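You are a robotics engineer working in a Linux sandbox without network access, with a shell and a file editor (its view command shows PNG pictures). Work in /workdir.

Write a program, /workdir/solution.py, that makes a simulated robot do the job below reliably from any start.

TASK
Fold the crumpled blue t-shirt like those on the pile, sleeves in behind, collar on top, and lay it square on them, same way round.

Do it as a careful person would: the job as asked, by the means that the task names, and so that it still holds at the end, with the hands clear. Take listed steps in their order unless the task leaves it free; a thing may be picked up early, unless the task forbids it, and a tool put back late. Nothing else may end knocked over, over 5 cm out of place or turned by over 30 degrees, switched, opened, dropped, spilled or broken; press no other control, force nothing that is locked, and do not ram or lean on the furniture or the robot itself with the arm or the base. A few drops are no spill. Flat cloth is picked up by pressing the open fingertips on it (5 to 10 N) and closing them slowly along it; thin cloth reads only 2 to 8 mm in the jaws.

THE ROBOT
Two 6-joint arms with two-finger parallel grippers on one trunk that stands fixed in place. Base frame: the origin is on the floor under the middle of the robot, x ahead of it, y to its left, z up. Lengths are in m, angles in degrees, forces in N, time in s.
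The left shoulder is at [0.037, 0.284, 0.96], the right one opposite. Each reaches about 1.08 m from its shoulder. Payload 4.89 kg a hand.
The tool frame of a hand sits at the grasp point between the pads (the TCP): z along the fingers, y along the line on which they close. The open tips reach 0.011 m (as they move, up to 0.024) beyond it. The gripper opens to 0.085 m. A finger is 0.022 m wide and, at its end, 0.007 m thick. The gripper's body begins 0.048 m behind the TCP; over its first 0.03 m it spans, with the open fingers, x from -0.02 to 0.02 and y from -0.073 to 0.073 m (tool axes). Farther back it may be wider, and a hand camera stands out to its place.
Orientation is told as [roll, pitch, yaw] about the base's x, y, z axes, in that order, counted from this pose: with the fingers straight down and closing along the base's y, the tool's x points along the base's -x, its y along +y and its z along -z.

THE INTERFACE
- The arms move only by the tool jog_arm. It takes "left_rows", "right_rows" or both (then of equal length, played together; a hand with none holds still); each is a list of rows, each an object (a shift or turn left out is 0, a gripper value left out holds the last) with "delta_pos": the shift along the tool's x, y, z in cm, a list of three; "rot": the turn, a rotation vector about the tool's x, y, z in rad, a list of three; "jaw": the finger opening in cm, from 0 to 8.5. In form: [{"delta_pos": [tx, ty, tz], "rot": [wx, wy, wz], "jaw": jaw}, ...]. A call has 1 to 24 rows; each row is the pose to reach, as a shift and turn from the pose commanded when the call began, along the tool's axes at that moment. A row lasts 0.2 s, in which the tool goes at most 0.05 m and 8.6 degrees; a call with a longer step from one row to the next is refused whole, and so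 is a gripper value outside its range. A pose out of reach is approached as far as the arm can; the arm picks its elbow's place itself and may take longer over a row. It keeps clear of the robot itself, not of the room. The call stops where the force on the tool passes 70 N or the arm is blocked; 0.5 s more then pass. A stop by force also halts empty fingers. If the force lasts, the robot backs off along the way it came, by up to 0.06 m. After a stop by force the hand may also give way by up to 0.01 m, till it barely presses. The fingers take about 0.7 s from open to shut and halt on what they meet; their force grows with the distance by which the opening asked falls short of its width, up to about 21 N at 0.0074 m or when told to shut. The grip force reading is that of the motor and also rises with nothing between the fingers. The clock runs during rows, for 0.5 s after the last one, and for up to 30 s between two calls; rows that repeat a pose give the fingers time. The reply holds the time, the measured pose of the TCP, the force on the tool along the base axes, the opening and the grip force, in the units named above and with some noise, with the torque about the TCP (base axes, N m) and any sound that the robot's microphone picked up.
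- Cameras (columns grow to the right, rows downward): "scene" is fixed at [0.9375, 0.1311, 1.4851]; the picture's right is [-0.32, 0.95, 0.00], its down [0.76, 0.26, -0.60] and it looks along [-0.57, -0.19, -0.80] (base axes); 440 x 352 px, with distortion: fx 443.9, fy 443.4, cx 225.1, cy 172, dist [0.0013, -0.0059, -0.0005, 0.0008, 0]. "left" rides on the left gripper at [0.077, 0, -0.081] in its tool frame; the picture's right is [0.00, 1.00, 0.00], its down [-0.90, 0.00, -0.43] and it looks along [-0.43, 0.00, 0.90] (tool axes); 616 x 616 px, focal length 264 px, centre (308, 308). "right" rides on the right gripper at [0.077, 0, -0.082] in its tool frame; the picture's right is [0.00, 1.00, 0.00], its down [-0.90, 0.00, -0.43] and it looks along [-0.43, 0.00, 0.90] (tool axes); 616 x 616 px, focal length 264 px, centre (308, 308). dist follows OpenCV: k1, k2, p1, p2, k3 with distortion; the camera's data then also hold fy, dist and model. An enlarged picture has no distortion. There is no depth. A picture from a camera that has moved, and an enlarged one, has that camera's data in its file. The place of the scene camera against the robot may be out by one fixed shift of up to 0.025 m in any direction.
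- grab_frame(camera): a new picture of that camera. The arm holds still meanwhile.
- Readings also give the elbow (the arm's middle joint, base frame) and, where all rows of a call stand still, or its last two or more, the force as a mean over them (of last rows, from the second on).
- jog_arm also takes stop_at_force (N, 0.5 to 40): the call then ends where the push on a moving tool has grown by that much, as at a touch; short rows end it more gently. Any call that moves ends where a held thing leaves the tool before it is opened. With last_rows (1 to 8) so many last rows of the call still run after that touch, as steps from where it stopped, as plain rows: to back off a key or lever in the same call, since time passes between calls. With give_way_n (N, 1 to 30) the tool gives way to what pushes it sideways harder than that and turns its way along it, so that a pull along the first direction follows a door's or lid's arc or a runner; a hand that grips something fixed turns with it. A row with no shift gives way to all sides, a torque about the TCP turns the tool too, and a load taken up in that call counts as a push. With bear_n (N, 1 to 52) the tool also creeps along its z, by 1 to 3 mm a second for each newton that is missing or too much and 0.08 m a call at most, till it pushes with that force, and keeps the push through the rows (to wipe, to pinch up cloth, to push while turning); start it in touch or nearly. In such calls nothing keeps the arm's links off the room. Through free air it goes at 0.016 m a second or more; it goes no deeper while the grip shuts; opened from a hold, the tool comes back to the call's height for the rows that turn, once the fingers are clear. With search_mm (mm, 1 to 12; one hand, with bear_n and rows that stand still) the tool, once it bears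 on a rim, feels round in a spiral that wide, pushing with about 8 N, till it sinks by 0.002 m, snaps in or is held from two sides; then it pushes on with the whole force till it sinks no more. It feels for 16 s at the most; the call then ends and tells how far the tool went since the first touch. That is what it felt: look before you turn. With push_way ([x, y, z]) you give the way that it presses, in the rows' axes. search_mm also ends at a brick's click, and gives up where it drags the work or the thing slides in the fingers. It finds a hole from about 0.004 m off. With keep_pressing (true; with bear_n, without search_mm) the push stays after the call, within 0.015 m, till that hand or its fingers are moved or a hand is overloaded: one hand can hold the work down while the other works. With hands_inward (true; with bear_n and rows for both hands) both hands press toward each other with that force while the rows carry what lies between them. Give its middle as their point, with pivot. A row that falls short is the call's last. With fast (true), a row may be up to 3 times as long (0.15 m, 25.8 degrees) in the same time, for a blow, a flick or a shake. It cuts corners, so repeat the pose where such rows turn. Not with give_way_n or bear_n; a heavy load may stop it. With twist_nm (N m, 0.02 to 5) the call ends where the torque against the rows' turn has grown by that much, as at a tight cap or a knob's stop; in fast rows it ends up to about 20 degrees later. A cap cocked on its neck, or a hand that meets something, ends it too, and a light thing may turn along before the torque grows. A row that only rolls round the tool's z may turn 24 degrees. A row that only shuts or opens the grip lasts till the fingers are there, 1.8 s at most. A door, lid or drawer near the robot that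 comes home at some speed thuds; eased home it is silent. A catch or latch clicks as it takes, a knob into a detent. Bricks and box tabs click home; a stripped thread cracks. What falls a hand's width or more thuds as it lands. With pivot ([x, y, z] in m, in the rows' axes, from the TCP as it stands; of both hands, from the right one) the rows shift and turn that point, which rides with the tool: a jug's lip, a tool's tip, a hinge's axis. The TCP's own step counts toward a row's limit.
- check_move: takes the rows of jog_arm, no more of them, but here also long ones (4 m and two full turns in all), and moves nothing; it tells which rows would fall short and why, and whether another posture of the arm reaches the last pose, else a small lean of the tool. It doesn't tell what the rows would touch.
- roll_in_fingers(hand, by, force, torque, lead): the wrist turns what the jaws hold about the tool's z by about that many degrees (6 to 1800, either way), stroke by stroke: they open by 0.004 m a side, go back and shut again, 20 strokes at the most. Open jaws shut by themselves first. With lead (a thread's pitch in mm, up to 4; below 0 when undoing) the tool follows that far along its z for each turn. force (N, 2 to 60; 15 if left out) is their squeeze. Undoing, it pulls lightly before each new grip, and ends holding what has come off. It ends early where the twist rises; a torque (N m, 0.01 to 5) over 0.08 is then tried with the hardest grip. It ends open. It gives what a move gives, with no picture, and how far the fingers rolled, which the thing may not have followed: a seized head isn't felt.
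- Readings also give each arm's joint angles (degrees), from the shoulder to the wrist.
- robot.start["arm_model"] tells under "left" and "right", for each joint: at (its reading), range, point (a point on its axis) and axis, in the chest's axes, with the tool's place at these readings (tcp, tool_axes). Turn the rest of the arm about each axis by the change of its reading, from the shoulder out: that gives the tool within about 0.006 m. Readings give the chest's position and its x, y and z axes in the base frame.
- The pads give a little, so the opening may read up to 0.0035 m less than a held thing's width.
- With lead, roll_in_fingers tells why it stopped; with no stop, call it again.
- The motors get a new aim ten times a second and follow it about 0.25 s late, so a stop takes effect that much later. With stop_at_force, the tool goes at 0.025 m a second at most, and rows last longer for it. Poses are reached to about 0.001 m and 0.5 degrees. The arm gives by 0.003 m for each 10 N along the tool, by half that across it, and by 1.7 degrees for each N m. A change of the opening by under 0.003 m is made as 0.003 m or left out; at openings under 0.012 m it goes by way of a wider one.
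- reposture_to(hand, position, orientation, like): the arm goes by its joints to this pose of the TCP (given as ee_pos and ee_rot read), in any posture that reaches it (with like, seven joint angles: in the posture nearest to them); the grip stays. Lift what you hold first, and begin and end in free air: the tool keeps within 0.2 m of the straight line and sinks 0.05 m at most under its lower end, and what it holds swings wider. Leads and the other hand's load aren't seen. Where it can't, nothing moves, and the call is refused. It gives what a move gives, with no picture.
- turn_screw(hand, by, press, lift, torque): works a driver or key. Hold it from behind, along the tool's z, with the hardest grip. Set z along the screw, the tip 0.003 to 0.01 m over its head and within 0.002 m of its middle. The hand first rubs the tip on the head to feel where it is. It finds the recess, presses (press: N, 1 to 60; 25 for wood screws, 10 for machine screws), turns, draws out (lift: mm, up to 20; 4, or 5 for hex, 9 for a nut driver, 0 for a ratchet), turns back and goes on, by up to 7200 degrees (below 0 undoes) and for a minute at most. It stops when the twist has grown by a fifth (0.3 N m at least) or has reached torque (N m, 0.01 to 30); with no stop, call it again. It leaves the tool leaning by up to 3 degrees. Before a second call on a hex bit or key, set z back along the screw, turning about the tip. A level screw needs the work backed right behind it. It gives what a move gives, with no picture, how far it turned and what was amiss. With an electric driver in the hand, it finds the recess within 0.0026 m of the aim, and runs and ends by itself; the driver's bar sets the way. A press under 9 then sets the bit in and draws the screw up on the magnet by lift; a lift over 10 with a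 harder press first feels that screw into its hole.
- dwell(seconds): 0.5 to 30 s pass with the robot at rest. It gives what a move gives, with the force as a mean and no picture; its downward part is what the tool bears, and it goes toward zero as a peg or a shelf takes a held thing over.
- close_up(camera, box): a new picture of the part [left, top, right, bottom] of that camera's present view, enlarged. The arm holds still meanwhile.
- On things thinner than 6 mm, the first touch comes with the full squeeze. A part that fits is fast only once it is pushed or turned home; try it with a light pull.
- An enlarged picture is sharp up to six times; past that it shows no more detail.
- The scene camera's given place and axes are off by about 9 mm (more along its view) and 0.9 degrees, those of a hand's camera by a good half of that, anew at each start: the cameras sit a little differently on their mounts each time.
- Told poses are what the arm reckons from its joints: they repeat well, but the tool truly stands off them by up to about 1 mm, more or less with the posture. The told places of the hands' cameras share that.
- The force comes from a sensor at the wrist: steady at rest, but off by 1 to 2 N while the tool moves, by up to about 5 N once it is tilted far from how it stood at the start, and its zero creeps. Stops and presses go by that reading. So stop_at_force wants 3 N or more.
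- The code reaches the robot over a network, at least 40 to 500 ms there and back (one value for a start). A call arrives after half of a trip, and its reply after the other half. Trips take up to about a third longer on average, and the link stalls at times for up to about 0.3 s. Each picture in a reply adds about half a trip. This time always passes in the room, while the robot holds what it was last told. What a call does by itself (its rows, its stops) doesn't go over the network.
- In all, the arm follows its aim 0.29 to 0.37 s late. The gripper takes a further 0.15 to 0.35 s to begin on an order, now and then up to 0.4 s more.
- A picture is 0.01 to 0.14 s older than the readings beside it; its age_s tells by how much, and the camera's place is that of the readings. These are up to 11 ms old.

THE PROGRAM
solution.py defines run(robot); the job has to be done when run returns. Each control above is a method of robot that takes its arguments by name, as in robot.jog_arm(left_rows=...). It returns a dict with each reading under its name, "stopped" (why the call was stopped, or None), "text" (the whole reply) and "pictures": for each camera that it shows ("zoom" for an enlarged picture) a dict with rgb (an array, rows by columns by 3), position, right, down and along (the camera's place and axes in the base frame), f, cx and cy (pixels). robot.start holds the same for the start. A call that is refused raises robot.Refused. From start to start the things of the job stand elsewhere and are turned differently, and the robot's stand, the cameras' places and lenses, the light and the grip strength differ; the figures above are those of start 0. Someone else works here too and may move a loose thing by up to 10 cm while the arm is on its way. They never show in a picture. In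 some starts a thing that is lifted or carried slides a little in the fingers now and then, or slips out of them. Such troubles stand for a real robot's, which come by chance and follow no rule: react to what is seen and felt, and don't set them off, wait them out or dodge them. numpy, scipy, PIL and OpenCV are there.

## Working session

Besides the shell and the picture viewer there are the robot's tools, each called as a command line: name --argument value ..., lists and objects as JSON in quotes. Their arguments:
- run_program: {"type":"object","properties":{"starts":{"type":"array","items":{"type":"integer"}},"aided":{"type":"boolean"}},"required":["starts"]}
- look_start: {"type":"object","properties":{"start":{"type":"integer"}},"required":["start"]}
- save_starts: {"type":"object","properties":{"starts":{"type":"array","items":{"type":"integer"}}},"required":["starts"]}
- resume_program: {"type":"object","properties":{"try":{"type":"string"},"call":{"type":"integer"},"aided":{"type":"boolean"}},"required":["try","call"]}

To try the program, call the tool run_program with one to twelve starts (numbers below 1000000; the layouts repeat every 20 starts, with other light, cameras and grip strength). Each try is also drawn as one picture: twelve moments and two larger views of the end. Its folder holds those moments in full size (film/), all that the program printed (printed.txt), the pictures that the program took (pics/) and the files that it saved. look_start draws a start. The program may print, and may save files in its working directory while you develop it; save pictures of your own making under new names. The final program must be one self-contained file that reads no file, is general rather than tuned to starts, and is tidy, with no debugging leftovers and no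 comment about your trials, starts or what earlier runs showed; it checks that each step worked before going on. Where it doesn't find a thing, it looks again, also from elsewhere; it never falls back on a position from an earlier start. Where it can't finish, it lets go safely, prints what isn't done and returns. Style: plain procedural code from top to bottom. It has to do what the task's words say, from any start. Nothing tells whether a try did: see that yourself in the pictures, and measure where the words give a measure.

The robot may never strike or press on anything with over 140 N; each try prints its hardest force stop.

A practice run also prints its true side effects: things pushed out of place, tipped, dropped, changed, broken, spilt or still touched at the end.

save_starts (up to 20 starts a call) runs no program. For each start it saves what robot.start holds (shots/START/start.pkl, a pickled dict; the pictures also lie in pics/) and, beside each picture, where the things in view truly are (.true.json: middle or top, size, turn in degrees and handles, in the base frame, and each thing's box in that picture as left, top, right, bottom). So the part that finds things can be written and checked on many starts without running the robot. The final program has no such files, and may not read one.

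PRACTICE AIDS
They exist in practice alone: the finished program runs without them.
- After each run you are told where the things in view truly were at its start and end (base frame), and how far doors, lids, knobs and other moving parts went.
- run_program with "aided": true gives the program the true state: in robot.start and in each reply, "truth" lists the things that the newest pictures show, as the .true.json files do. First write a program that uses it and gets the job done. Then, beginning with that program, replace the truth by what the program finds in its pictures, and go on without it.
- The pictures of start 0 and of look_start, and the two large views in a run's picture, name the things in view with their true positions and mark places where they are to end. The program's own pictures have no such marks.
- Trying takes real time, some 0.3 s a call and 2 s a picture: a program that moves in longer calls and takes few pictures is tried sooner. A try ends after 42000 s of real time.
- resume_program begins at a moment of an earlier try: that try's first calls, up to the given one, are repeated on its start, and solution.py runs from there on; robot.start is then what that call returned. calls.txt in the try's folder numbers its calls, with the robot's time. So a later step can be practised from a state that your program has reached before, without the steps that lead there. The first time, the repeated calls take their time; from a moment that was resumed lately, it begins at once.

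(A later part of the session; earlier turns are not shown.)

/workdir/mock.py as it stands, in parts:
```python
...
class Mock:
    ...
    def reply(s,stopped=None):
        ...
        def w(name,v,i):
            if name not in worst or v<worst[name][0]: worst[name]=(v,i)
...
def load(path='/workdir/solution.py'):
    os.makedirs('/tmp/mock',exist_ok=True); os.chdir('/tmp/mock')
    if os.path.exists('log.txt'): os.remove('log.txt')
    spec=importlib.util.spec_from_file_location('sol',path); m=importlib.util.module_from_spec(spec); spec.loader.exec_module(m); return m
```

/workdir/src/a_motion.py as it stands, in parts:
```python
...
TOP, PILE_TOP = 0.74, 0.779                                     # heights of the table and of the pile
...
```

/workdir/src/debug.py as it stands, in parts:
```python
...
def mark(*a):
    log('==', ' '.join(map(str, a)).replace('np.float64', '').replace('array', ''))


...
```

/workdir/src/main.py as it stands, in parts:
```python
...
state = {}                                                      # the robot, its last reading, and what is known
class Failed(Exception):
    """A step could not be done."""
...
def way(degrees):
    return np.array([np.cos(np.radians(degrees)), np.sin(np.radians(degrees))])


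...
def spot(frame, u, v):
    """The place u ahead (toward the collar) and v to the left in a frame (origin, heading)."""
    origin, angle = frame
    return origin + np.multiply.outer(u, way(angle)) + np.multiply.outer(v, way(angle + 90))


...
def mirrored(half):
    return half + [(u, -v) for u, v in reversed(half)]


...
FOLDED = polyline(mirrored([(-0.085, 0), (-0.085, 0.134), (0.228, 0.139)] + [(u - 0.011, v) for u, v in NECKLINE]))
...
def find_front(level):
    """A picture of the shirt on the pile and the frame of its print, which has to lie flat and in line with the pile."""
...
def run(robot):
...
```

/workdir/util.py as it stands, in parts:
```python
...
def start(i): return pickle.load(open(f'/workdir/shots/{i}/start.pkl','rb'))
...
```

```bash
cd /workdir && cat src/debug.py && cat t1.py && cat mock.py && cat sm.sh pk.py
```

```text
import time
T0 = time.time()


def log(*a):
    with open('log.txt', 'a') as f:
        print(*a, file=f)


def truth():
    for t in state['reading'].get('truth', []) or []:
        if 'own_corners' in t:
            return t


def shape():
    t = truth()
    if t:
        return np.round(1000 * local(state['pile'], np.array(t['corners'])[:, :2])).astype(int).tolist(), t.get('top_z')


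class Cut(BaseException):
    pass


def trace(name, r):
    state['n'] = state.get('n', 0) + 1
    t = truth()
    log(f"#{state['n']} t={r['time_s']} w={time.time()-T0:.0f}", *[f"{h[0]}:{r[h+'_ee_pos']} a({aim_of(h)[0]:.0f},{aim_of(h)[1]:.0f}) F{r[h+'_force']} w{1000*r[h+'_gripper_width']:.1f} g{r[h+'_gripper_force']}" for h in HANDS],
        '\n     T %s n%s open %s' % (t['own_corners'], t['neck'], t['lies_open']) if t else '')
    for k in r:
        if not k.startswith(('stopped', 'stops')) and k not in ('text', 'time_s', 'truth', 'pictures', 'arm_model') and not k.startswith(('left_', 'right_', 'chest', 'left joints', 'right joints')):
            log('  !!', k, r[k])
    if r['stopped'] and 'as much as was asked' not in r['stopped']:
        log('  !! stopped:', r['stopped'])
    if r['time_s'] > CUT:
        raise Cut()


def mark(*a):
    log('==', ' '.join(map(str, a)).replace('np.float64', '').replace('array', ''))


def kind(hand):
    t = truth()
    if t:
        d = np.linalg.norm(np.array(t['own_corners']) - place(hand), axis=1)
        return f'{hand[0]}{d.argmin()}:{d.min():.3f}'


def _init(self, *a):
    Exception.__init__(self, *a)
    mark('FAILED', *a)


Failed.__init__ = _init
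_run, CUT = run, 9999


def run(robot):
    try:
        vary(robot)
        _run(robot)
    except Cut:
        print('cut')
    except Exception as e:
        import traceback
        log(traceback.format_exc())
        print('ERR', repr(e)[:100])
import mock, numpy as np, sys, inspect
W=(230,230,240)
def dry(case,home,verbose):
    m=mock.load()
    def poly(fr,pts): return m.spot(fr,*np.array(pts,float).T)
    def label(fr,z): return [(poly(fr,[(-.01,-.093),(-.01,.093),(.01,.093),(.01,-.093)]),z,W),(poly(fr,[(.025,-.012),(.025,.012),(.123,.025),(.123,-.025)]),z,W)]
    top=[(0,.24),(-.01,.285),(.13,.35),(.215,.205)]+m.NECKLINE
    def scene(s):
        names=[f.function for f in inspect.stack()]
        p=m.state.get('pile',home); pf=(m.spot(p,-0.089,0),p[1]); base=[(m.spot(pf,*m.FOLDED.T),0.779,mock.BLUE)]; out=base+label(pf,0.779)
        def tri(tip,d):
            tip=np.array(tip); d=m.way(d); e=np.array([-d[1],d[0]]); return [([tip,tip+0.2*d+0.1*e,tip+0.2*d-0.1*e],0.745,mock.BLUE)]
        if 'find_stack' in names: return out
        if 'find_pile' in names: return out
        if 'take_diagonal' in names: return tri((0.52,0.06),25)+out
        if 'spread' in names and s.n>16: return [(poly((np.array([0.68,-0.03]),48.),[(-.2,0.05),(-.2,.24)]+m.mirrored(top)[:-3]+[(0.1,-0.27)]),0.745,mock.BLUE)]+out
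        if 'find_front' in names:
            if 'take_cross' in names:
                fr=(m.spot(p,-0.04,0.02*(case%3-1)),p[1]+3); sh=m.mirrored([(-.15,0),(-.15,.22)]+top)
            else:
                s.k=getattr(s,'k',0)+1
                fr=(m.spot(p,-0.09,[0,(-0.045,-0.075)[case//6],0.012,0][s.k]),p[1]+1); sh=m.mirrored([(-.085,0),(-.085,.22)]+top)
            return base+[(poly(fr,sh),0.745,mock.BLUE)]+label(fr,0.785)
        return tri((0.69,0.06),270)+out
    r=mock.Mock(case,scene,verbose=verbose)
    m.run(r); print('case',case,'think %.0f t %.0f'%(r.think,r.t)); 
    L=open('log.txt').read()
    print(''.join(l for l in open('log.txt') if not l.startswith('#') and 'picture' not in l and (verbose or 'Traceback' in L or 'tight' in l)),end='')
if __name__=='__main__':
    piles=[(np.array([0.7,0.515]),-3.),(np.array([0.69,0.6]),14.),(np.array([0.69,0.55]),3.)]
    for k,c in enumerate(map(int,sys.argv[2:])): dry(c,piles[c%3],k<int(sys.argv[1]))
"""Kinematic stand-in for the robot: checks row limits, reach and clearances, draws flat polygons."""
import numpy as np, cv2, pickle, sys, os, importlib.util, time
from scipy.spatial.transform import Rotation as Rot
import kin
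def aimof(f):
    y=np.arctan2(f[1,1],f[0,1])-np.pi/2
    return '(%d,%d)'%(round((np.degrees(y)+180)%360-180),round(np.degrees(np.arctan2(f[0,2]*np.cos(y)+f[1,2]*np.sin(y),-f[2,2]))))
class Refused(Exception): pass
class Mock:
    Refused=Refused
    def __init__(s,i=0,scene=None,verbose=True):
        s.start=pickle.load(open(f'/workdir/shots/{i}/start.pkl','rb'))
        s.p={h:np.array(s.start[h+'_ee_pos']) for h in ('left','right')}
        s.R={h:kin.rpy(*s.start[h+'_ee_rot']) for h in s.p}
        s.w={h:0.085 for h in s.p}; s.t=0; s.n=0; s.scene=scene; s.verbose=verbose; s.truth=None; s.j={}; s.cpu=time.process_time(); s.think=0
    def reply(s,stopped=None):
        r={'stopped':stopped,'text':'','time_s':round(s.t,1),'pictures':{}}
        for h in s.p:
            r[h+'_ee_pos']=s.p[h].round(4).tolist()
            r[h+'_ee_rot']=Rot.from_matrix(s.R[h]@kin.DOWN).as_euler('xyz',degrees=True).round(1).tolist()
            r[h+'_force']=[0,0,0]; r[h+'_gripper_width']=s.w[h]; r[h+'_gripper_force']=20
        if s.truth: r['truth']=s.truth(s)
        s.cpu=time.process_time()
        return r
    def jog_arm(s,left_rows=None,right_rows=None,fast=False,stop_at_force=None,**kw):
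        s.think+=time.process_time()-s.cpu
        s.n+=1; rows={h:r for h,r in (('left',left_rows),('right',right_rows)) if r}
        n={len(r) for r in rows.values()}; assert len(n)==1; n=n.pop(); assert 1<=n<=24
        if stop_at_force==3: n=int(n*0.55+0.5)
        p0,R0=dict(s.p),dict(s.R); worst={}; k=3 if fast else 1
        def w(name,v,i):
            if name not in worst or v<worst[name][0]: worst[name]=(v,i)
        for i in range(n):
            for h,r in rows.items():
                p=p0[h]+R0[h]@np.array(r[i].get('delta_pos',[0,0,0]))/100; R=R0[h]@Rot.from_rotvec(r[i].get('rot',[0,0,0])).as_matrix()
                if np.linalg.norm(p-s.p[h])>0.05*k or np.degrees(Rot.from_matrix(R@s.R[h].T).magnitude())>8.6*k: raise Refused(f'row {i} too far')
                s.p[h],s.R[h]=p,R
                if 'jaw' in r[i]: assert 0<=r[i]['jaw']<=8.5; s.w[h]=max(0.003,r[i]['jaw']/100)
            K={h:kin.ik(h,s.p[h],s.R[h]) for h in s.p}
            for h in rows:
                q=K[h]
                if q is None: w(h+' inner',-1,i); continue
                w(h+' reach',0.816-q['L']+0.012,i)
                if 'caps' not in q: continue
                w(h+' panel',kin.panel(q),i); w(h+' table',kin.table(q)+0.01,i)
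                w(h+' stand',kin.boxdist(q['caps'][2:6],np.array([-0.2,-0.6,0]),np.array([0.17,0.6,0.8]))-0.02,i)
                w(h+' sing',(q['sing']-0.2)/4,i); w(h+' j7',(175-abs(q['j'][6]))/300,i); w(h+' j4',(164-q['j'][3])/300,i)
                if h in s.j: w(h+' jump',(45*k-abs(q['j']-s.j[h]).max())/300,i)
                s.j[h]=q['j']
            if all(q and 'caps' in q for q in K.values()): w('arms',kin.armdist(K['left'],K['right'])-0.01,i)
        s.t+=0.2*n+0.9+(1.2 if n==1 else 0)+(0.8 if stop_at_force else 0)
        bad={a:(round(float(v),3),i) for a,(v,i) in worst.items() if v<0.014}
        if s.verbose or bad: print(s.n,'t=%.0f'%s.t,n,*[f'{h[0]}{s.p[h].round(2)}{aimof(s.R[h])}' for h in rows],'BAD '+str(bad) if bad else '')
        return s.reply('as much as was asked' if stop_at_force else None)
    def dwell(s,seconds): s.n+=1; s.t+=seconds; return s.reply()
    def picture(s,camera,box=None):
        s.n+=1; s.t+=0.4
        if camera=='scene': return {'pictures':{'scene':s.start['pictures']['scene']},'text':'','stopped':None}
        R=s.R[camera]; pic={'position':s.p[camera]+R@[0.077,0,-0.081],'right':R@[0,1,0],'down':R@[-0.9025,0,-0.4307],'along':R@[-0.4307,0,0.9025],'f':263.7,'cx':308.,'cy':308.}
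        if box is not None:
            z=616/max(box[2]-box[0],box[3]-box[1]); pic.update(f=263.7*z,cx=(308-box[0])*z,cy=(308-box[1])*z)
        u,v=np.meshgrid(np.arange(616),np.arange(616))
        d=pic['along']+((u-pic['cx'])/pic['f'])[...,None]*pic['right']+((v-pic['cy'])/pic['f'])[...,None]*pic['down']
        im=np.zeros((616,616,3),'u1'); im[:]=(150,145,130)
        def paint(poly,z,col):
            t=(z-pic['position'][2])/d[...,2]; P=pic['position'][:2]+d[...,:2]*t[...,None]
            m=np.zeros((1400,1600),'u1'); cv2.fillPoly(m,[((np.array(poly)[:,::-1]+[0.4,0])*1000).astype('i4')],1)
            k=cv2.remap(m,((P[...,1]+0.4)*1000).astype('f4'),(P[...,0]*1000).astype('f4'),cv2.INTER_NEAREST)
            im[(k>0)&(t>0)]=col
        paint([(0.41,-0.2),(1.21,-0.2),(1.21,1),(0.41,1)],0.74,(90,120,97))
        for item in s.scene(s): paint(*item)
        pic['rgb']=im; s.cpu=time.process_time()
        return {'pictures':{'zoom' if box is not None else camera:pic},'text':'','stopped':None}
    def grab_frame(s,camera): return s.picture(camera)
    def close_up(s,camera,box): return s.picture(camera,box)
    def check_move(s,**kw): return {'text':''}
BLUE=(60,78,105)
def load(path='/workdir/solution.py'):
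    os.makedirs('/tmp/mock',exist_ok=True); os.chdir('/tmp/mock')
    if os.path.exists('log.txt'): os.remove('log.txt')
    spec=importlib.util.spec_from_file_location('sol',path); m=importlib.util.module_from_spec(spec); spec.loader.exec_module(m); return m
# sh sm.sh run pattern starts...
r=$1; p=$2; shift; shift
for s in "$@"; do printf "s$s: "; grep -E "^== ($p)|!!|^[a-z]*\.?Failed" runs/${r}_start$s/log.txt | sed -E "s/== //; s/[()',]//g; s/left/L/g; s/right/R/g; s/ +/ /g; s/\.0 / /g; s/ 0\.00([0-9])([0-9])/ \1.\2/g; s/(width|height|skew): //g" | cut -c1-150 | tr '\n' ';' | cut -c1-1500; echo; done
"""python3 pk.py run mark nth starts... : the picture taken last before the nth such mark"""
import sys,glob
def pick(run,mark,nth,s):
    d=f'runs/{run}_start{s}'
    pics=[p for p in sorted(glob.glob(d+'/pics/*.png')) if '/000_' not in p and 'zoom' not in p]
    k=0;hits=[]
    for l in open(d+'/log.txt'):
        if l.startswith('== picture'): k+=1
        elif l.startswith('== '+mark): hits.append(k-1)
    try: return pics[hits[nth]]
    except IndexError: return ''
if __name__=='__main__':
    print(' '.join(pick(sys.argv[1],sys.argv[2],int(sys.argv[3]),s) for s in sys.argv[4:]))
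```

```bash
cd /workdir && cat > build.sh <<'E'
# sh build.sh vary_file : development build;  sh build.sh final : the tidy file
cd /workdir
if [ "$1" = final ]; then grep -vE '^\s*(mark|trace)\(' src/main.py > solution.py; else cat src/main.py src/debug.py ${1:-src/vary_none.py} > solution.py; fi
python3 -m pyflakes solution.py 2>/dev/null
E
cat > src/vary_none.py <<'E'


def vary(robot):
    pass
E
cat > t1.py <<'E'
import mock, numpy as np, sys, inspect
W=(230,230,240)
def dry(case,home,verbose,slip=None):
    m=mock.load()
    def poly(fr,pts): return m.spot(fr,*np.array(pts,float).T)
    def label(fr,z): return [(poly(fr,[(-.01,-.093),(-.01,.093),(.01,.093),(.01,-.093)]),z,W),(poly(fr,[(.025,-.012),(.025,.012),(.123,.025),(.123,-.025)]),z,W)]
    top=[(0,.24),(-.01,.285),(.13,.35),(.215,.205)]+m.NECKLINE
    def scene(s):
        stack=inspect.stack(); names=[f.function for f in stack]
        p=m.state.get('pile',home); pf=(m.spot(p,-0.089,0),p[1]); base=[(m.spot(pf,*m.FOLDED.T),0.779,mock.BLUE)]; out=base+label(pf,0.779)
        def tri(tip,d):
            tip=np.array(tip); d=m.way(d); e=np.array([-d[1],d[0]]); return [([tip,tip+0.2*d+0.1*e,tip+0.2*d-0.1*e],0.745,mock.BLUE)]
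        if 'find_stack' in names or 'find_pile' in names: return out
        if 'take_diagonal' in names: s.hung=True; return tri((0.52,0.06),25)+out
        if 'spread' in names and getattr(s,'hung',0):
            s.hung=False
            return [(poly((np.array([0.68,-0.03]),48.),[(-.2,0.05),(-.2,.24)]+m.mirrored(top)[:-3]+[(0.1,-0.27)]),0.745,mock.BLUE)]+out
        if 'find_front' in names:
            if 'take_cross' in names:
                s.k=0
                fr=(m.spot(p,-0.04,0.02*(case%3-1)),p[1]+3); sh=m.mirrored([(-.15,0),(-.15,.22)]+top)
            else:
                s.k=getattr(s,'k',0)+1
                fr=(m.spot(p,-0.09,[0,(-0.045,-0.075)[case//6%2],0.012,0][s.k]),p[1]+1); sh=m.mirrored([(-.085,0),(-.085,.22)]+top)
                if 'check_packet' in names: sh=m.FOLDED
            return base+[(poly(fr,sh),0.745,mock.BLUE)]+label(fr,0.785)
        return tri((0.69,0.06),270)+out
    r=mock.Mock(case%20,scene,verbose=verbose); r.slip=slip
    m.run(r); print('case',case,slip,'think %.0f t %.0f'%(r.think,r.t)); 
    L=open('log.txt').read()
    print(''.join(l for l in open('log.txt') if not l.startswith('#') and 'picture' not in l and (verbose or 'Traceback' in L or 'tight' in l or 'FAILED' in l)),end='')
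if __name__=='__main__':
    piles=[(np.array([0.7,0.515]),-3.),(np.array([0.69,0.6]),14.),(np.array([0.69,0.55]),3.)]
    for k,c in enumerate(sys.argv[2:]):
        c,*slip=c.split(':'); c=int(c)
        dry(c,piles[c%3],k<int(sys.argv[1]),slip or None)
E
python3 - <<'E'
import re
s=open('/workdir/mock.py').read()
s=s.replace("s.w[h]=max(0.003,r[i]['jaw']/100)","s.w[h]=max(0.0045,r[i]['jaw']/100)")
s=s.replace("        if stop_at_force==3: n=int(n*0.55+0.5)\n","""        if stop_at_force==3: n=int(n*0.55+0.5)
        lost=None
        if getattr(s,'slip',None):
            import inspect
            names=[f.function for f in inspect.stack()]
            if s.slip[0] in names and 'pinch' not in names and 'find_front' not in names:
                s.sn=getattr(s,'sn',0)+1
                if s.sn>=int(s.slip[1]) and s.w[s.slip[2]]<0.01: lost=s.slip[2]; n=max(1,n//2); s.slip=None
""")
s=s.replace("        return s.reply('as much as was asked' if stop_at_force else None)","        if lost: return s.reply(f'What the {lost} hand held has left the tool')\n        return s.reply('as much as was asked' if stop_at_force else None)")
open('/workdir/mock.py','w').write(s)
E
grep -h "left the tool" runs/01*/log.txt | sort | uniq -c | head; sh build.sh; time python3 -W ignore t1.py 1 0
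```

```text
      1   !! stopped: stopped in row 10 (right hand): the held thing left the tool; the commanded pose is now the measured one
      4   !! stopped: stopped in row 13 (left hand): the held thing left the tool; the commanded pose is now the measured one
      1   !! stopped: stopped in row 2 (left hand): the held thing left the tool; the commanded pose is now the measured one
      2   !! stopped: stopped in row 5 (left hand): the held thing left the tool; the commanded pose is now the measured one
      1   !! stopped: stopped in row 9 (left hand): the held thing left the tool; the commanded pose is now the measured one
1 t=2 3 r[ 0.32 -0.23  1.06](0,0) BAD {'right panel': (0.003, 0)}
2 t=3 3 r[ 0.28 -0.2   1.1 ](20,0) 
3 t=5 7 l[0.72 0.47 1.22](-90,0) 
5 t=8 5 l[0.68 0.16 1.28](-90,11) 
7 t=10 7 l[0.69 0.04 0.78](-80,0) 
8 t=13 5 l[0.69 0.04 0.76](-80,0) 
9 t=15 6 l[0.69 0.04 0.75](-80,0) 
10 t=17 1 l[0.69 0.04 0.75](-80,0) 
11 t=20 1 l[0.69 0.04 0.77](-80,0) 
12 t=23 13 l[0.52 0.18 1.56](-70,50) r[ 0.3  -0.22  1.12](20,0) 
13 t=27 15 l[0.97 0.27 1.02](-70,40) r[0.42 0.1  1.1 ](30,15) 
15 t=30 6 r[0.53 0.07 0.78](10,20) 
16 t=32 5 r[0.53 0.07 0.76](10,20) 
17 t=34 6 r[0.53 0.07 0.76](10,20) 
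18 t=37 1 r[0.53 0.07 0.76](10,20) 
19 t=39 1 r[0.53 0.07 0.77](10,20) 
20 t=42 8 l[0.94 0.38 1.2 ](-30,40) r[0.41 0.14 1.18](50,40) 
21 t=44 6 r[0.3  0.09 1.18](50,40) 
22 t=46 5 l[0.92 0.58 1.3 ](-30,50) r[0.32 0.26 1.28](50,40) 
23 t=50 14 l[ 0.94 -0.07  0.79](-30,30) r[ 0.27 -0.11  0.88](50,10) 
24 t=52 1 l[ 0.94 -0.07  0.79](-30,30) r[ 0.27 -0.11  0.88](50,10) 
25 t=54 2 l[ 0.93 -0.07  0.87](-30,30) r[ 0.26 -0.11  0.95](50,10) 
26 t=56 8 l[0.68 0.16 1.28](-90,11) 
28 t=60 12 r[0.67 0.26 0.78](-40,20) 
29 t=62 5 r[0.67 0.26 0.76](-40,20) 
30 t=65 6 r[0.67 0.26 0.76](-40,20) 
31 t=67 1 r[0.67 0.26 0.76](-40,20) 
32 t=69 1 r[0.67 0.26 0.77](-40,20) 
33 t=73 13 r[0.62 0.01 0.89](0,80) 
34 t=74 4 l[0.7  0.44 1.22](-90,0) 
36 t=77 6 l[0.7  0.7  0.83](-93,0) 
37 t=82 23 l[0.69 0.51 0.83](-89,0) 
38 t=84 6 l[0.7  0.25 1.22](-90,0) 
40 t=88 9 l[0.92 0.34 0.83](1,0) 
41 t=92 16 l[0.83 0.34 0.83](2,0) 
42 t=94 7 l[0.61 0.25 1.22](-90,0) 
44 t=97 10 l[0.95 0.01 0.78](-30,20) 
45 t=100 5 l[0.95 0.01 0.76](-30,20) 
46 t=102 6 l[0.95 0.01 0.76](-30,20) 
47 t=104 1 l[0.95 0.01 0.76](-30,20) 
48 t=107 1 l[0.95 0.01 0.77](-30,20) 
49 t=110 13 l[0.83 0.21 1.28](50,40) r[0.55 0.11 1.28](26,57) 
50 t=113 12 l[0.34 0.49 1.34](100,0) r[0.34 0.16 1.34](60,30) 
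51 t=116 4 r[0.34 0.09 1.34](60,30) 
52 t=120 18 l[0.76 0.52 0.82](100,0) r[0.76 0.13 0.82](-10,40) 
53 t=123 1 l[0.76 0.52 0.82](100,0) r[0.76 0.13 0.82](-10,40) 
54 t=124 2 l[0.76 0.52 0.89](100,0) r[0.75 0.13 0.89](-10,40) 
55 t=127 9 r[ 0.29 -0.16  1.08](20,0) 
56 t=130 14 l[0.59 0.23 1.26](-90,0) 
58 t=134 11 l[0.48 0.5  0.81](-90,0) r[0.51 0.1  0.78](90,-10) 
59 t=139 15 l[0.48 0.5  0.75](-90,0) 
60 t=141 5 r[0.51 0.1  0.76](90,-10) 
61 t=143 6 l[0.48 0.5  0.75](-90,0) r[0.51 0.1  0.75](90,-10) 
62 t=146 1 l[0.48 0.5  0.75](-90,0) r[0.51 0.1  0.75](90,-10) 
63 t=148 1 l[0.48 0.5  0.77](-90,0) r[0.51 0.1  0.77](90,-10) 
64 t=151 12 l[0.64 0.5  1.19](-90,0) r[0.66 0.09 1.19](140,-30) 
65 t=154 3 r[0.66 0.04 1.19](140,-35) 
66 t=159 22 l[0.44 0.51 0.81](-90,0) r[0.46 0.07 0.81](90,-10) 
67 t=161 1 l[0.44 0.51 0.81](-90,0) r[0.46 0.07 0.81](90,-10) 
68 t=163 2 l[0.44 0.51 0.89](-90,0) r[0.46 0.07 0.88](90,-10) 
69 t=165 8 r[ 0.29 -0.16  1.08](30,0) 
70 t=167 6 l[0.59 0.23 1.26](-90,0) 
72 t=172 15 l[0.72 0.41 0.83](0,-10) r[0.46 0.4  0.83](10,10) 
73 t=177 18 l[0.72 0.41 0.76](0,-10) 
74 t=182 18 r[0.45 0.4  0.76](10,10) 
75 t=184 6 l[0.72 0.41 0.75](0,-10) r[0.45 0.4  0.75](10,10) 
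76 t=187 1 l[0.72 0.41 0.75](0,-10) r[0.45 0.4  0.75](10,10) 
77 t=189 1 l[0.72 0.41 0.77](0,-10) r[0.45 0.4  0.77](10,10) 
78 t=192 9 l[0.73 0.22 0.98](0,0) r[0.47 0.22 0.98](0,0) 
79 t=195 13 l[0.72 0.46 0.81](0,0) r[0.46 0.45 0.81](30,20) 
80 t=197 1 l[0.72 0.46 0.81](0,0) r[0.46 0.45 0.81](30,20) 
81 t=199 2 l[0.72 0.46 0.89](0,0) r[0.45 0.45 0.89](30,20) 
82 t=201 9 r[ 0.29 -0.16  1.08](20,0) 
83 t=204 7 l[0.59 0.23 1.26](-90,0) 
85 t=207 11 l[0.7  0.21 0.83](0,0) r[0.47 0.2  0.83](0,0) BAD {'arms': (0.009, 10)}
86 t=212 18 l[0.7  0.21 0.75](0,0) BAD {'arms': (0.009, 0)}
87 t=218 18 r[0.47 0.2  0.75](0,0) BAD {'arms': (0.009, 17)}
88 t=220 6 l[0.7  0.21 0.75](0,0) r[0.47 0.2  0.75](0,0) BAD {'arms': (0.009, 0)}
89 t=222 1 l[0.7  0.21 0.75](0,0) r[0.47 0.2  0.75](0,0) BAD {'arms': (0.009, 0)}
90 t=224 1 l[0.7  0.21 0.76](0,0) r[0.47 0.2  0.76](0,0) BAD {'arms': (0.009, 0)}
91 t=228 11 l[0.69 0.4  0.98](0,10) r[0.46 0.39 0.98](30,30) 
92 t=231 12 l[0.7  0.2  0.81](0,0) r[0.47 0.19 0.81](0,0) BAD {'arms': (0.009, 11)}
93 t=233 1 l[0.7  0.2  0.81](0,0) r[0.47 0.19 0.81](0,0) BAD {'arms': (0.009, 0)}
94 t=234 2 l[0.7  0.2  0.89](0,0) r[0.47 0.19 0.89](0,0) BAD {'arms': (0.009, 0)}
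95 t=237 6 r[ 0.29 -0.16  1.08](20,0) 
96 t=239 7 l[0.59 0.23 1.26](-90,0) 
98 t=242 1 l[0.61 0.25 1.25](-90,0) 
100 t=245 10 l[0.39 0.33 0.83](2,10) 
101 t=249 17 l[0.49 0.34 0.83](0,10) 
102 t=252 8 l[0.71 0.25 1.25](-90,0) 
104 t=254 6 l[0.7  0.15 0.83](-90,-20) 
105 t=260 23 l[0.7  0.33 0.83](-93,-20) 
106 t=262 6 l[0.72 0.44 1.25](-90,0) 
The shirt lies folded on the pile.
case 0 None think 13 t 262
== pile [(([0.702, 0.516]), (-3.0), (0.002))]
== pinch left [0.691 0.04 ] ((-80.0), (0.0)) z -0.0080
== grip ('left', 0.0045, 20, 0)
== held ('left', 0.0045, 20)
== pinch right [0.542 0.071] ((10.0), (20.0)) z -0.0080
== grip ('right', 0.0045, 20, 0)
== held ('right', 0.0045, 20)
== span 0.7 None None
== shoulder [ 0.675 -0.024] 46.0 0.0034 0
== pinch right [0.676 0.25 ] ((-40.0), (20.0)) z -0.0079
== grip ('right', 0.0045, 20, 0)
== held ('right', 0.0045, 20)
== pile [(([0.703, 0.517]), (-3.0), (0.002))]
== push 1 -0.192 3.5 [267.   0.] 0.028
== pile [(([0.7  , 0.327]), (0.6), (0.002))]
== push 0 -0.088 1.3 [361.   0.] 0.028
== pile [(([0.613, 0.327]), (1.9), (0.002))]
== pinch left [0.955 0.006] ((-30.0), (20.0)) z -0.0080
== grip ('left', 0.0045, 20, 0)
== held ('left', 0.0045, 20)
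== span 0.399 None None
== front [-0.04 -0.02] 3.1 0.185 0.123
== shape None
== side 0.225 0.193
== side 0.225 0.143
== pinch left [0.476 0.502] ((-90.0), (0.0)) z -0.0090
== pinch right [0.512 0.094] ((90.0), (-10.0)) z -0.0079
== grip ('left', 0.0045, 20, 0) ('right', 0.0045, 20, 0)
== held ('left', 0.0045, 20) ('right', 0.0045, 20)
== span 0.455 None None
== front [-0.09  -0.045] 0.6 0.186 0.123
== shape None
== pinch left [0.716 0.412] ((0.0), (-10.0)) z -0.0090
== pinch right [0.459 0.402] ((10.0), (10.0)) z -0.0088
== grip ('left', 0.0045, 20, 0) ('right', 0.0045, 20, 0)
== held ('left', 0.0045, 20) ('right', 0.0045, 20)
== front [-0.09   0.012] 0.6 0.184 0.123
== shape None
== tight 0.009 4
== pinch left [0.697 0.208] ((0.0), (0.0)) z -0.0090
== pinch right [0.466 0.2  ] ((0.0), (0.0)) z -0.0089
== grip ('left', 0.0045, 20, 0) ('right', 0.0045, 20, 0)
== held ('left', 0.0045, 20) ('right', 0.0045, 20)
== tight 0.009 4
== front [-0.09  -0.001] 1.6 0.183 0.122
== shape None
== edge 1 0.136 0.139
== edge -1 0.133 0.135
== stack [0.615 0.33 ] 1.6 [0.275 0.346]
== push 0 0.093 -1.5 [ 2. 10.] 0.014
== stack [0.711 0.333] 0.0 [0.274 0.346]
== push 1 0.184 -2.9 [270. -20.] 0.024
== stack [0.718 0.519] -2.9 [0.275 0.346]
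real	0m14.981s
user	0m15.512s
sys	0m0.307s
```

```bash
cd /workdir && for g in "12 13 14" "15 16 17" "18 19 7"; do (mkdir -p /tmp/m$$; python3 -W ignore t1.py 0 $g > "/tmp/out_${g// /_}.txt" 2>&1) ; done; cat /tmp/out_*.txt | awk '{ if ($0 ~ /BAD/) { if ($0 ~ /arms/ && prev ~ /arms/) {prev=$0; next} } prev=$0; print }' | cut -c1-200; nproc
```

```text
85 t=208 11 l[0.7  0.21 0.83](0,0) r[0.47 0.2  0.83](0,0) BAD {'arms': (0.009, 10)}
The shirt lies folded on the pile.
case 12 None think 13 t 263
== tight 0.009 4
== tight 0.009 4
91 t=223 11 l[0.7  0.21 0.83](0,0) r[0.47 0.2  0.83](0,0) BAD {'arms': (0.009, 10)}
The shirt lies folded on the pile.
case 13 None think 13 t 289
== tight 0.009 4
== tight 0.009 4
83 t=203 2 l[0.71 0.47 0.89](0,10) r[0.44 0.46 0.88](20,30) BAD {'arms': (0.014, 1)}
The shirt lies folded on the pile.
case 14 None think 13 t 268
== tight 0.009 4
== tight 0.009 4
86 t=210 11 l[0.7  0.21 0.83](0,0) r[0.47 0.2  0.83](0,0) BAD {'arms': (0.009, 10)}
The shirt lies folded on the pile.
case 15 None think 13 t 265
== tight 0.009 4
== tight 0.009 4
91 t=223 11 l[0.7  0.21 0.83](0,0) r[0.47 0.2  0.83](0,0) BAD {'arms': (0.009, 10)}
The shirt lies folded on the pile.
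case 16 None think 14 t 289
== tight 0.009 4
== tight 0.009 4
83 t=203 2 l[0.71 0.47 0.89](0,10) r[0.44 0.46 0.88](20,30) BAD {'arms': (0.014, 1)}
The shirt lies folded on the pile.
case 17 None think 13 t 268
== tight 0.009 4
== tight 0.009 4
86 t=210 11 l[0.7  0.21 0.83](0,0) r[0.47 0.2  0.83](0,0) BAD {'arms': (0.009, 10)}
The shirt lies folded on the pile.
case 18 None think 13 t 265
== tight 0.009 4
== tight 0.009 4
90 t=221 11 l[0.7  0.21 0.83](0,0) r[0.47 0.2  0.83](0,0) BAD {'arms': (0.009, 10)}
The shirt lies folded on the pile.
case 19 None think 13 t 287
== tight 0.009 4
== tight 0.009 4
91 t=222 11 l[0.7  0.21 0.83](0,0) r[0.47 0.2  0.83](0,0) BAD {'arms': (0.009, 10)}
The shirt lies folded on the pile.
case 7 None think 13 t 288
== tight 0.009 4
== tight 0.009 4
2
```

```bash
cd /workdir && cat > fl.sh <<'E'
awk '{ if ($0 ~ /BAD/ && $0 ~ /arms.: .0\.0(09|1)/ && $0 !~ /,.*:.*,.*:/) next; if ($0 ~ /tight 0.009/) next; print }' | cut -c1-220
E
(python3 -W ignore t1.py 0 0:take_diagonal:1:left 0:lay_diagonal:3:left 0:lay_diagonal:3:right 0:take_shoulders:1:right 1:slide_pile:2:right 0:lay_front:1:left > /tmp/o1.txt 2>&1; python3 -W ignore t1.py 0 0:lay_front:1:right 0:lay_front:4:left 0:lay_front:4:right 0:lay_cross:1:left 0:lay_cross:3:right 0:tuck:1:left 0:tuck:1:right > /tmp/o2.txt 2>&1); cat /tmp/o1.txt /tmp/o2.txt | sh fl.sh
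```

```text
1 t=2 3 r[ 0.32 -0.23  1.06](0,0) BAD {'right panel': (0.003, 0)}
Attempt 1 fell short: the cloth slipped out of the fingers.
The shirt lies folded on the pile.
case 0 ['take_diagonal', '1', 'left'] think 13 t 287
== FAILED the cloth slipped out of the fingers
1 t=2 3 r[ 0.32 -0.23  1.06](0,0) BAD {'right panel': (0.003, 0)}
Attempt 1 fell short: the cloth slipped out of the fingers.
The shirt lies folded on the pile.
case 0 ['lay_diagonal', '3', 'left'] think 14 t 320
== FAILED the cloth slipped out of the fingers
1 t=2 3 r[ 0.32 -0.23  1.06](0,0) BAD {'right panel': (0.003, 0)}
Attempt 1 fell short: the cloth slipped out of the fingers.
The shirt lies folded on the pile.
case 0 ['lay_diagonal', '3', 'right'] think 14 t 321
== FAILED the cloth slipped out of the fingers
1 t=2 3 r[ 0.32 -0.23  1.06](0,0) BAD {'right panel': (0.003, 0)}
Attempt 1 fell short: the cloth slipped out of the fingers.
The shirt lies folded on the pile.
case 0 ['take_shoulders', '1', 'right'] think 15 t 336
== FAILED the cloth slipped out of the fingers
Attempt 1 fell short: the cloth slipped out of the fingers.
The shirt lies folded on the pile.
case 1 ['slide_pile', '2', 'right'] think 17 t 414
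== FAILED the cloth slipped out of the fingers
1 t=2 3 r[ 0.32 -0.23  1.06](0,0) BAD {'right panel': (0.003, 0)}
Attempt 1 fell short: the cloth slipped out of the fingers.
The shirt lies folded on the pile.
case 0 ['lay_front', '1', 'left'] think 18 t 407
== FAILED the cloth slipped out of the fingers
1 t=2 3 r[ 0.32 -0.23  1.06](0,0) BAD {'right panel': (0.003, 0)}
Attempt 1 fell short: the cloth slipped out of the fingers.
The shirt lies folded on the pile.
case 0 ['lay_front', '1', 'right'] think 18 t 406
== FAILED the cloth slipped out of the fingers
1 t=2 3 r[ 0.32 -0.23  1.06](0,0) BAD {'right panel': (0.003, 0)}
Attempt 1 fell short: the cloth slipped out of the fingers.
The shirt lies folded on the pile.
case 0 ['lay_front', '4', 'left'] think 18 t 417
== FAILED the cloth slipped out of the fingers
1 t=2 3 r[ 0.32 -0.23  1.06](0,0) BAD {'right panel': (0.003, 0)}
Attempt 1 fell short: the cloth slipped out of the fingers.
The shirt lies folded on the pile.
case 0 ['lay_front', '4', 'right'] think 18 t 418
== FAILED the cloth slipped out of the fingers
1 t=2 3 r[ 0.32 -0.23  1.06](0,0) BAD {'right panel': (0.003, 0)}
Attempt 1 fell short: the cloth slipped out of the fingers.
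The shirt lies folded on the pile.
case 0 ['lay_cross', '1', 'left'] think 19 t 447
== FAILED the cloth slipped out of the fingers
1 t=2 3 r[ 0.32 -0.23  1.06](0,0) BAD {'right panel': (0.003, 0)}
Attempt 1 fell short: the cloth slipped out of the fingers.
The shirt lies folded on the pile.
case 0 ['lay_cross', '3', 'right'] think 20 t 455
== FAILED the cloth slipped out of the fingers
1 t=2 3 r[ 0.32 -0.23  1.06](0,0) BAD {'right panel': (0.003, 0)}
Attempt 1 fell short: the cloth slipped out of the fingers.
The shirt lies folded on the pile.
case 0 ['tuck', '1', 'left'] think 22 t 488
== FAILED the cloth slipped out of the fingers
1 t=2 3 r[ 0.32 -0.23  1.06](0,0) BAD {'right panel': (0.003, 0)}
Attempt 1 fell short: the cloth slipped out of the fingers.
The shirt lies folded on the pile.
case 0 ['tuck', '1', 'right'] think 22 t 487
== FAILED the cloth slipped out of the fingers
```

```bash
cd /workdir && cat > src/vary016.py <<'E'


def vary(robot):
    global CROSS_PINCH, TUCK_PINCH, CUT, jog, take_cross
    import inspect
    xs = np.array([0.6122, 0.5398, 0.6724, 0.5773, 0.5153, 0.6408, 0.5466, 0.6815, 0.5912, 0.5376, 0.5919, 0.6207])
    k = int(np.abs(xs - robot.start['left_ee_pos'][0]).argmin())
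    CUT = 395
    if k < 8:
        CROSS_PINCH = [(4.5, 0.003), (5.5, 0.003)][k % 2]
        TUCK_PINCH = [(5.5, 0.005), (6.5, 0.004)][k // 2 % 2]
        SIDE_FOLDS['right'] = (0.152, [0.075, 0.095][k // 4], 0.128)
        mark('variant', k, CROSS_PINCH, TUCK_PINCH, SIDE_FOLDS['right'])
        return
    where, nth, hand = [('lay_front', 2, 'left'), ('lay_diagonal', 3, 'right'), ('lay_cross', 2, 'right'), ('take_cross', 0, None)][k - 8]
    mark('variant', k, where, nth, hand)
    plain, count = jog, [0]
    if hand is None:
        old = take_cross

        def take_cross():
            count[0] += 1
            if count[0] == 1:
                find_front(PILE_TOP + 0.004)
                raise Failed('forced')
            old()
        return

    def jog(rows, **options):
        out = plain(rows, **options)
        if where in [f.function for f in inspect.stack()] and count[0] < nth:
            count[0] += 1
            if count[0] == nth:
                plain({hand: [{'jaw': 3}]})
                state['holding'].discard(hand)
                raise Failed('forced slip')
        return out
E
sh build.sh src/vary016.py; python3 -W ignore t1.py 0 0 1 2 3 17 19 2>&1 | sh fl.sh
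```

```text
1 t=2 3 r[ 0.32 -0.23  1.06](0,0) BAD {'right panel': (0.003, 0)}
Attempt 1 fell short: forced slip.
cut
case 0 None think 18 t 396
== FAILED forced slip
Attempt 1 fell short: forced slip.
The shirt lies folded on the pile.
case 1 None think 15 t 351
== FAILED forced slip
Attempt 1 fell short: forced slip.
cut
case 2 None think 16 t 398
== FAILED forced slip
Attempt 1 fell short: forced.
cut
case 3 None think 16 t 397
== FAILED forced
The shirt lies folded on the pile.
case 17 None think 12 t 268
The shirt lies folded on the pile.
case 19 None think 13 t 287
```

```bash
cd /workdir && sed -i 's/CUT = 395/CUT = 420/' src/vary016.py && sh build.sh src/vary016.py && cp solution.py src/solution_016.py
```

```text
(no output)
```

run_program --starts '[12,13,14,15,16,17,18,19,20,21,22,23]' --aided true

```text
start 12: the program ran to its end; ended at 423 s after 159 calls; force stops 0; side effects: work tee is still touched; picture: runs/016_start12/film.png
truly, at the start (base frame, m): blue work t-shirt middle [0.759, -0.069, 0.779], its own corners (two of the hem, then the upper outer ends) [[0.64, -0.013, 0.742], [0.715, -0.046, 0.742], [0.74, -0.135, 0.741], [0.692, 0.059, 0.741]], the middle of its top edge [0.879, -0.091, 0.742], 14% lying open; folded work t-shirt middle [0.691, 0.515, 0.769], turned -88.0 degrees; folded work t-shirt middle [0.684, 0.514, 0.749], turned -91.0 degrees
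truly, at the end (base frame, m): blue work t-shirt middle [0.518, 0.161, 1.072], its own corners (two of the hem, then the upper outer ends) [[0.468, 0.185, 1.185], [0.499, 0.182, 1.421], [0.587, 0.198, 0.942], [0.506, 0.067, 0.821]], the middle of its top edge [0.497, 0.173, 0.789], 10% lying open
truly, parts that move: crane pump handle turns from 0 (shut) to 40 (open) degrees: -0 at the start, -0 to -0 on the way, -0 at the end
Attempt 1 fell short: the cloth lies out of reach.
cut

start 13: the program ran to its end; ended at 420 s after 185 calls; force stops 0; side effects: none; picture: runs/016_start13/film.png
truly, at the start (base frame, m): blue work t-shirt middle [0.759, -0.069, 0.779], its own corners (two of the hem, then the upper outer ends) [[0.64, -0.013, 0.742], [0.715, -0.046, 0.742], [0.74, -0.135, 0.741], [0.692, 0.059, 0.741]], the middle of its top edge [0.879, -0.091, 0.742], 14% lying open
truly, at the end (base frame, m): blue work t-shirt middle [0.64, 0.041, 0.741], its own corners (two of the hem, then the upper outer ends) [[0.835, 0.394, 0.742], [0.409, 0.314, 0.729], [0.402, -0.094, 0.644], [0.994, -0.083, 0.755]], the middle of its top edge [0.641, -0.002, 0.746], 73% lying open
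Attempt 1 fell short: the fingers caught no cloth.
cut

start 14: the program ran to its end; ended at 422 s after 173 calls; force stops 0; side effects: clean tees was pushed out of place; work tee is still touched; picture: runs/016_start14/film.png
truly, at the start (base frame, m): blue work t-shirt middle [0.759, -0.069, 0.779], its own corners (two of the hem, then the upper outer ends) [[0.64, -0.013, 0.742], [0.715, -0.046, 0.742], [0.74, -0.135, 0.741], [0.692, 0.059, 0.741]], the middle of its top edge [0.879, -0.091, 0.742], 14% lying open; folded work t-shirt middle [0.697, 0.518, 0.769], turned -87.0 degrees; folded work t-shirt middle [0.689, 0.517, 0.749], turned -90.0 degrees
truly, at the end (base frame, m): blue work t-shirt middle [0.563, 0.308, 0.732], its own corners (two of the hem, then the upper outer ends) [[0.396, 0.478, 0.511], [0.351, 0.136, 0.572], [0.634, 0.081, 0.743], [0.644, 0.543, 0.741]], the middle of its top edge [0.814, 0.34, 0.742], 55% lying open
Attempt 1 fell short: the fingers caught no cloth.
cut

start 15: the program ran to its end; ended at 421 s after 163 calls; force stops 0; side effects: work tee is still touched; picture: runs/016_start15/film.png
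truly, at the start (base frame, m): blue work t-shirt middle [0.759, -0.069, 0.779], its own corners (two of the hem, then the upper outer ends) [[0.64, -0.013, 0.742], [0.715, -0.046, 0.742], [0.74, -0.135, 0.741], [0.692, 0.059, 0.741]], the middle of its top edge [0.879, -0.091, 0.742], 14% lying open
truly, at the end (base frame, m): blue work t-shirt middle [0.793, 0.201, 0.792], its own corners (two of the hem, then the upper outer ends) [[0.529, 0.175, 0.741], [0.732, 0.139, 0.741], [1.004, 0.272, 0.956], [0.564, 0.167, 0.777]], the middle of its top edge [0.896, 0.287, 0.762], 20% lying open; folded work t-shirt middle [0.675, 0.564, 0.769], turned -81.0 degrees; folded work t-shirt middle [0.675, 0.568, 0.749], turned -82.0 degrees
truly, parts that move: crane pump handle turns from 0 (shut) to 40 (open) degrees: -0 at the start, -0 to -0 on the way, -0 at the end
Attempt 1 fell short: the fingers caught no cloth.
cut

start 16: the program ran to its end; ended at 423 s after 169 calls; force stops 0; side effects: work tee is still touched; picture: runs/016_start16/film.png
truly, at the start (base frame, m): blue work t-shirt middle [0.759, -0.069, 0.779], its own corners (two of the hem, then the upper outer ends) [[0.64, -0.013, 0.742], [0.715, -0.046, 0.742], [0.74, -0.135, 0.741], [0.692, 0.059, 0.741]], the middle of its top edge [0.879, -0.091, 0.742], 14% lying open
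truly, at the end (base frame, m): blue work t-shirt middle [0.639, 0.041, 0.741], its own corners (two of the hem, then the upper outer ends) [[0.846, 0.383, 0.742], [0.433, 0.265, 0.742], [0.382, -0.112, 0.638], [0.998, -0.102, 0.749]], the middle of its top edge [0.64, -0.004, 0.746], 71% lying open; folded work t-shirt middle [0.687, 0.541, 0.749], turned -92.0 degrees; folded work t-shirt middle [0.694, 0.543, 0.769], turned -89.0 degrees
truly, parts that move: crane pump handle turns from 0 (shut) to 40 (open) degrees: -0 at the start, -0 to -0 on the way, -0 at the end
Attempt 1 fell short: the shirt does not come to lie open.
cut

start 17: the program ran to its end; ended at 423 s after 176 calls; force stops 1, the hardest at 78 N; side effects: work tee is still touched; picture: runs/016_start17/film.png
truly, at the start (base frame, m): blue work t-shirt middle [0.759, -0.069, 0.779], its own corners (two of the hem, then the upper outer ends) [[0.64, -0.013, 0.742], [0.715, -0.046, 0.742], [0.74, -0.135, 0.741], [0.692, 0.059, 0.741]], the middle of its top edge [0.879, -0.091, 0.742], 14% lying open
truly, at the end (base frame, m): blue work t-shirt middle [0.554, 0.146, 1.094], its own corners (two of the hem, then the upper outer ends) [[0.497, 0.203, 1.276], [0.49, 0.173, 1.37], [0.477, 0.082, 0.942], [0.613, 0.193, 0.892]], the middle of its top edge [0.526, 0.131, 0.883], 10% lying open
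truly, parts that move: crane pump handle turns from 0 (shut) to 40 (open) degrees: -0 at the start, -0 to -0 on the way, -0 at the end
Attempt 1 fell short: the shirt juts over the pile.
cut

start 18: the program ran to its end; ended at 350 s after 128 calls; force stops 0; side effects: none; picture: runs/016_start18/film.png
truly, at the start (base frame, m): blue work t-shirt middle [0.759, -0.069, 0.779], its own corners (two of the hem, then the upper outer ends) [[0.64, -0.013, 0.742], [0.715, -0.046, 0.742], [0.74, -0.135, 0.741], [0.692, 0.059, 0.741]], the middle of its top edge [0.879, -0.091, 0.742], 14% lying open
truly, at the end (base frame, m): blue work t-shirt middle [0.671, 0.534, 0.792], its own corners (two of the hem, then the upper outer ends) [[0.801, 0.583, 0.781], [0.782, 0.525, 0.783], [0.72, 0.562, 0.808], [0.737, 0.523, 0.782]], the middle of its top edge [0.858, 0.546, 0.781], 30% lying open
truly, parts that move: crane pump handle turns from 0 (shut) to 40 (open) degrees: -0 at the start, -0 to -0 on the way, -0 at the end
The shirt lies folded on the pile.

start 19: the program ran to its end; ended at 421 s after 172 calls; force stops 0; side effects: clean tees was pushed out of place; work tee is still touched; picture: runs/016_start19/film.png
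truly, at the start (base frame, m): blue work t-shirt middle [0.759, -0.07, 0.779], its own corners (two of the hem, then the upper outer ends) [[0.64, -0.013, 0.742], [0.715, -0.046, 0.742], [0.74, -0.136, 0.741], [0.692, 0.059, 0.741]], the middle of its top edge [0.879, -0.091, 0.742], 14% lying open; folded work t-shirt middle [0.692, 0.552, 0.769], turned -89.0 degrees; folded work t-shirt middle [0.685, 0.55, 0.749], turned -91.0 degrees
truly, at the end (base frame, m): blue work t-shirt middle [0.647, -0.003, 0.755], its own corners (two of the hem, then the upper outer ends) [[0.514, 0.08, 0.765], [0.403, -0.103, 0.598], [0.642, 0.142, 0.764], [0.995, -0.097, 0.761]], the middle of its top edge [0.762, -0.009, 0.791], 40% lying open; folded work t-shirt middle [0.71, 0.334, 0.769], turned -88.0 degrees; folded work t-shirt middle [0.707, 0.334, 0.749], turned -89.0 degrees
truly, parts that move: crane pump handle turns from 0 (shut) to 40 (open) degrees: -0 at the start, -0 to -0 on the way, -0 at the end
Attempt 1 fell short: the fingers caught no cloth.
cut

start 20: the program ran to its end; ended at 422 s after 160 calls; force stops 0; side effects: work tee is still touched; picture: runs/016_start20/film.png
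truly, at the start (base frame, m): blue work t-shirt middle [0.759, -0.069, 0.779], its own corners (two of the hem, then the upper outer ends) [[0.64, -0.013, 0.742], [0.715, -0.046, 0.742], [0.74, -0.135, 0.741], [0.692, 0.059, 0.741]], the middle of its top edge [0.879, -0.091, 0.742], 14% lying open
truly, at the end (base frame, m): blue work t-shirt middle [0.586, -0.011, 0.734], its own corners (two of the hem, then the upper outer ends) [[0.99, -0.03, 0.745], [0.828, 0.2, 0.742], [0.437, 0.034, 0.624], [0.502, 0.18, 0.741]], the middle of its top edge [0.382, -0.08, 0.645], 47% lying open; folded work t-shirt middle [0.695, 0.533, 0.749], turned -89.0 degrees; folded work t-shirt middle [0.7, 0.55, 0.769], turned -88.0 degrees
truly, parts that move: crane pump handle turns from 0 (shut) to 40 (open) degrees: -0 at the start, -0 to -0 on the way, -0 at the end
Attempt 1 fell short: forced slip.
cut

start 21: the program ran to its end; ended at 422 s after 165 calls; force stops 0; side effects: work tee is still touched; picture: runs/016_start21/film.png
truly, at the start (base frame, m): blue work t-shirt middle [0.759, -0.07, 0.779], its own corners (two of the hem, then the upper outer ends) [[0.64, -0.013, 0.742], [0.715, -0.046, 0.742], [0.74, -0.136, 0.741], [0.692, 0.059, 0.741]], the middle of its top edge [0.879, -0.091, 0.742], 14% lying open
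truly, at the end (base frame, m): blue work t-shirt middle [0.785, -0.017, 0.767], its own corners (two of the hem, then the upper outer ends) [[0.586, 0.142, 0.751], [0.563, 0.024, 0.742], [0.85, -0.069, 0.741], [0.815, 0.046, 0.741]], the middle of its top edge [0.954, -0.006, 0.757], 21% lying open
Attempt 1 fell short: the shirt juts over the pile.
cut

start 22: the program ran to its end; ended at 340 s after 119 calls; force stops 0; side effects: none; picture: runs/016_start22/film.png
truly, at the start (base frame, m): blue work t-shirt middle [0.759, -0.069, 0.779], its own corners (two of the hem, then the upper outer ends) [[0.64, -0.013, 0.742], [0.715, -0.046, 0.742], [0.74, -0.135, 0.741], [0.692, 0.059, 0.741]], the middle of its top edge [0.879, -0.091, 0.742], 14% lying open
truly, at the end (base frame, m): blue work t-shirt middle [0.684, 0.598, 0.792], its own corners (two of the hem, then the upper outer ends) [[0.857, 0.66, 0.781], [0.811, 0.577, 0.782], [0.696, 0.615, 0.791], [0.732, 0.561, 0.78]], the middle of its top edge [0.86, 0.579, 0.782], 28% lying open
truly, parts that move: crane pump handle turns from 0 (shut) to 40 (open) degrees: -0 at the start, -0 to -0 on the way, -0 at the end
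The shirt lies folded on the pile.

start 23: the program ran to its end; ended at 398 s after 141 calls; force stops 0; side effects: none; picture: runs/016_start23/film.png
truly, at the start (base frame, m): blue work t-shirt middle [0.759, -0.069, 0.779], its own corners (two of the hem, then the upper outer ends) [[0.64, -0.013, 0.742], [0.715, -0.046, 0.742], [0.74, -0.135, 0.741], [0.692, 0.059, 0.741]], the middle of its top edge [0.879, -0.091, 0.742], 14% lying open
truly, at the end (base frame, m): blue work t-shirt middle [0.688, 0.571, 0.793], its own corners (two of the hem, then the upper outer ends) [[0.817, 0.624, 0.781], [0.795, 0.536, 0.79], [0.74, 0.557, 0.78], [0.741, 0.568, 0.807]], the middle of its top edge [0.878, 0.577, 0.781], 30% lying open
The shirt lies folded on the pile.
```

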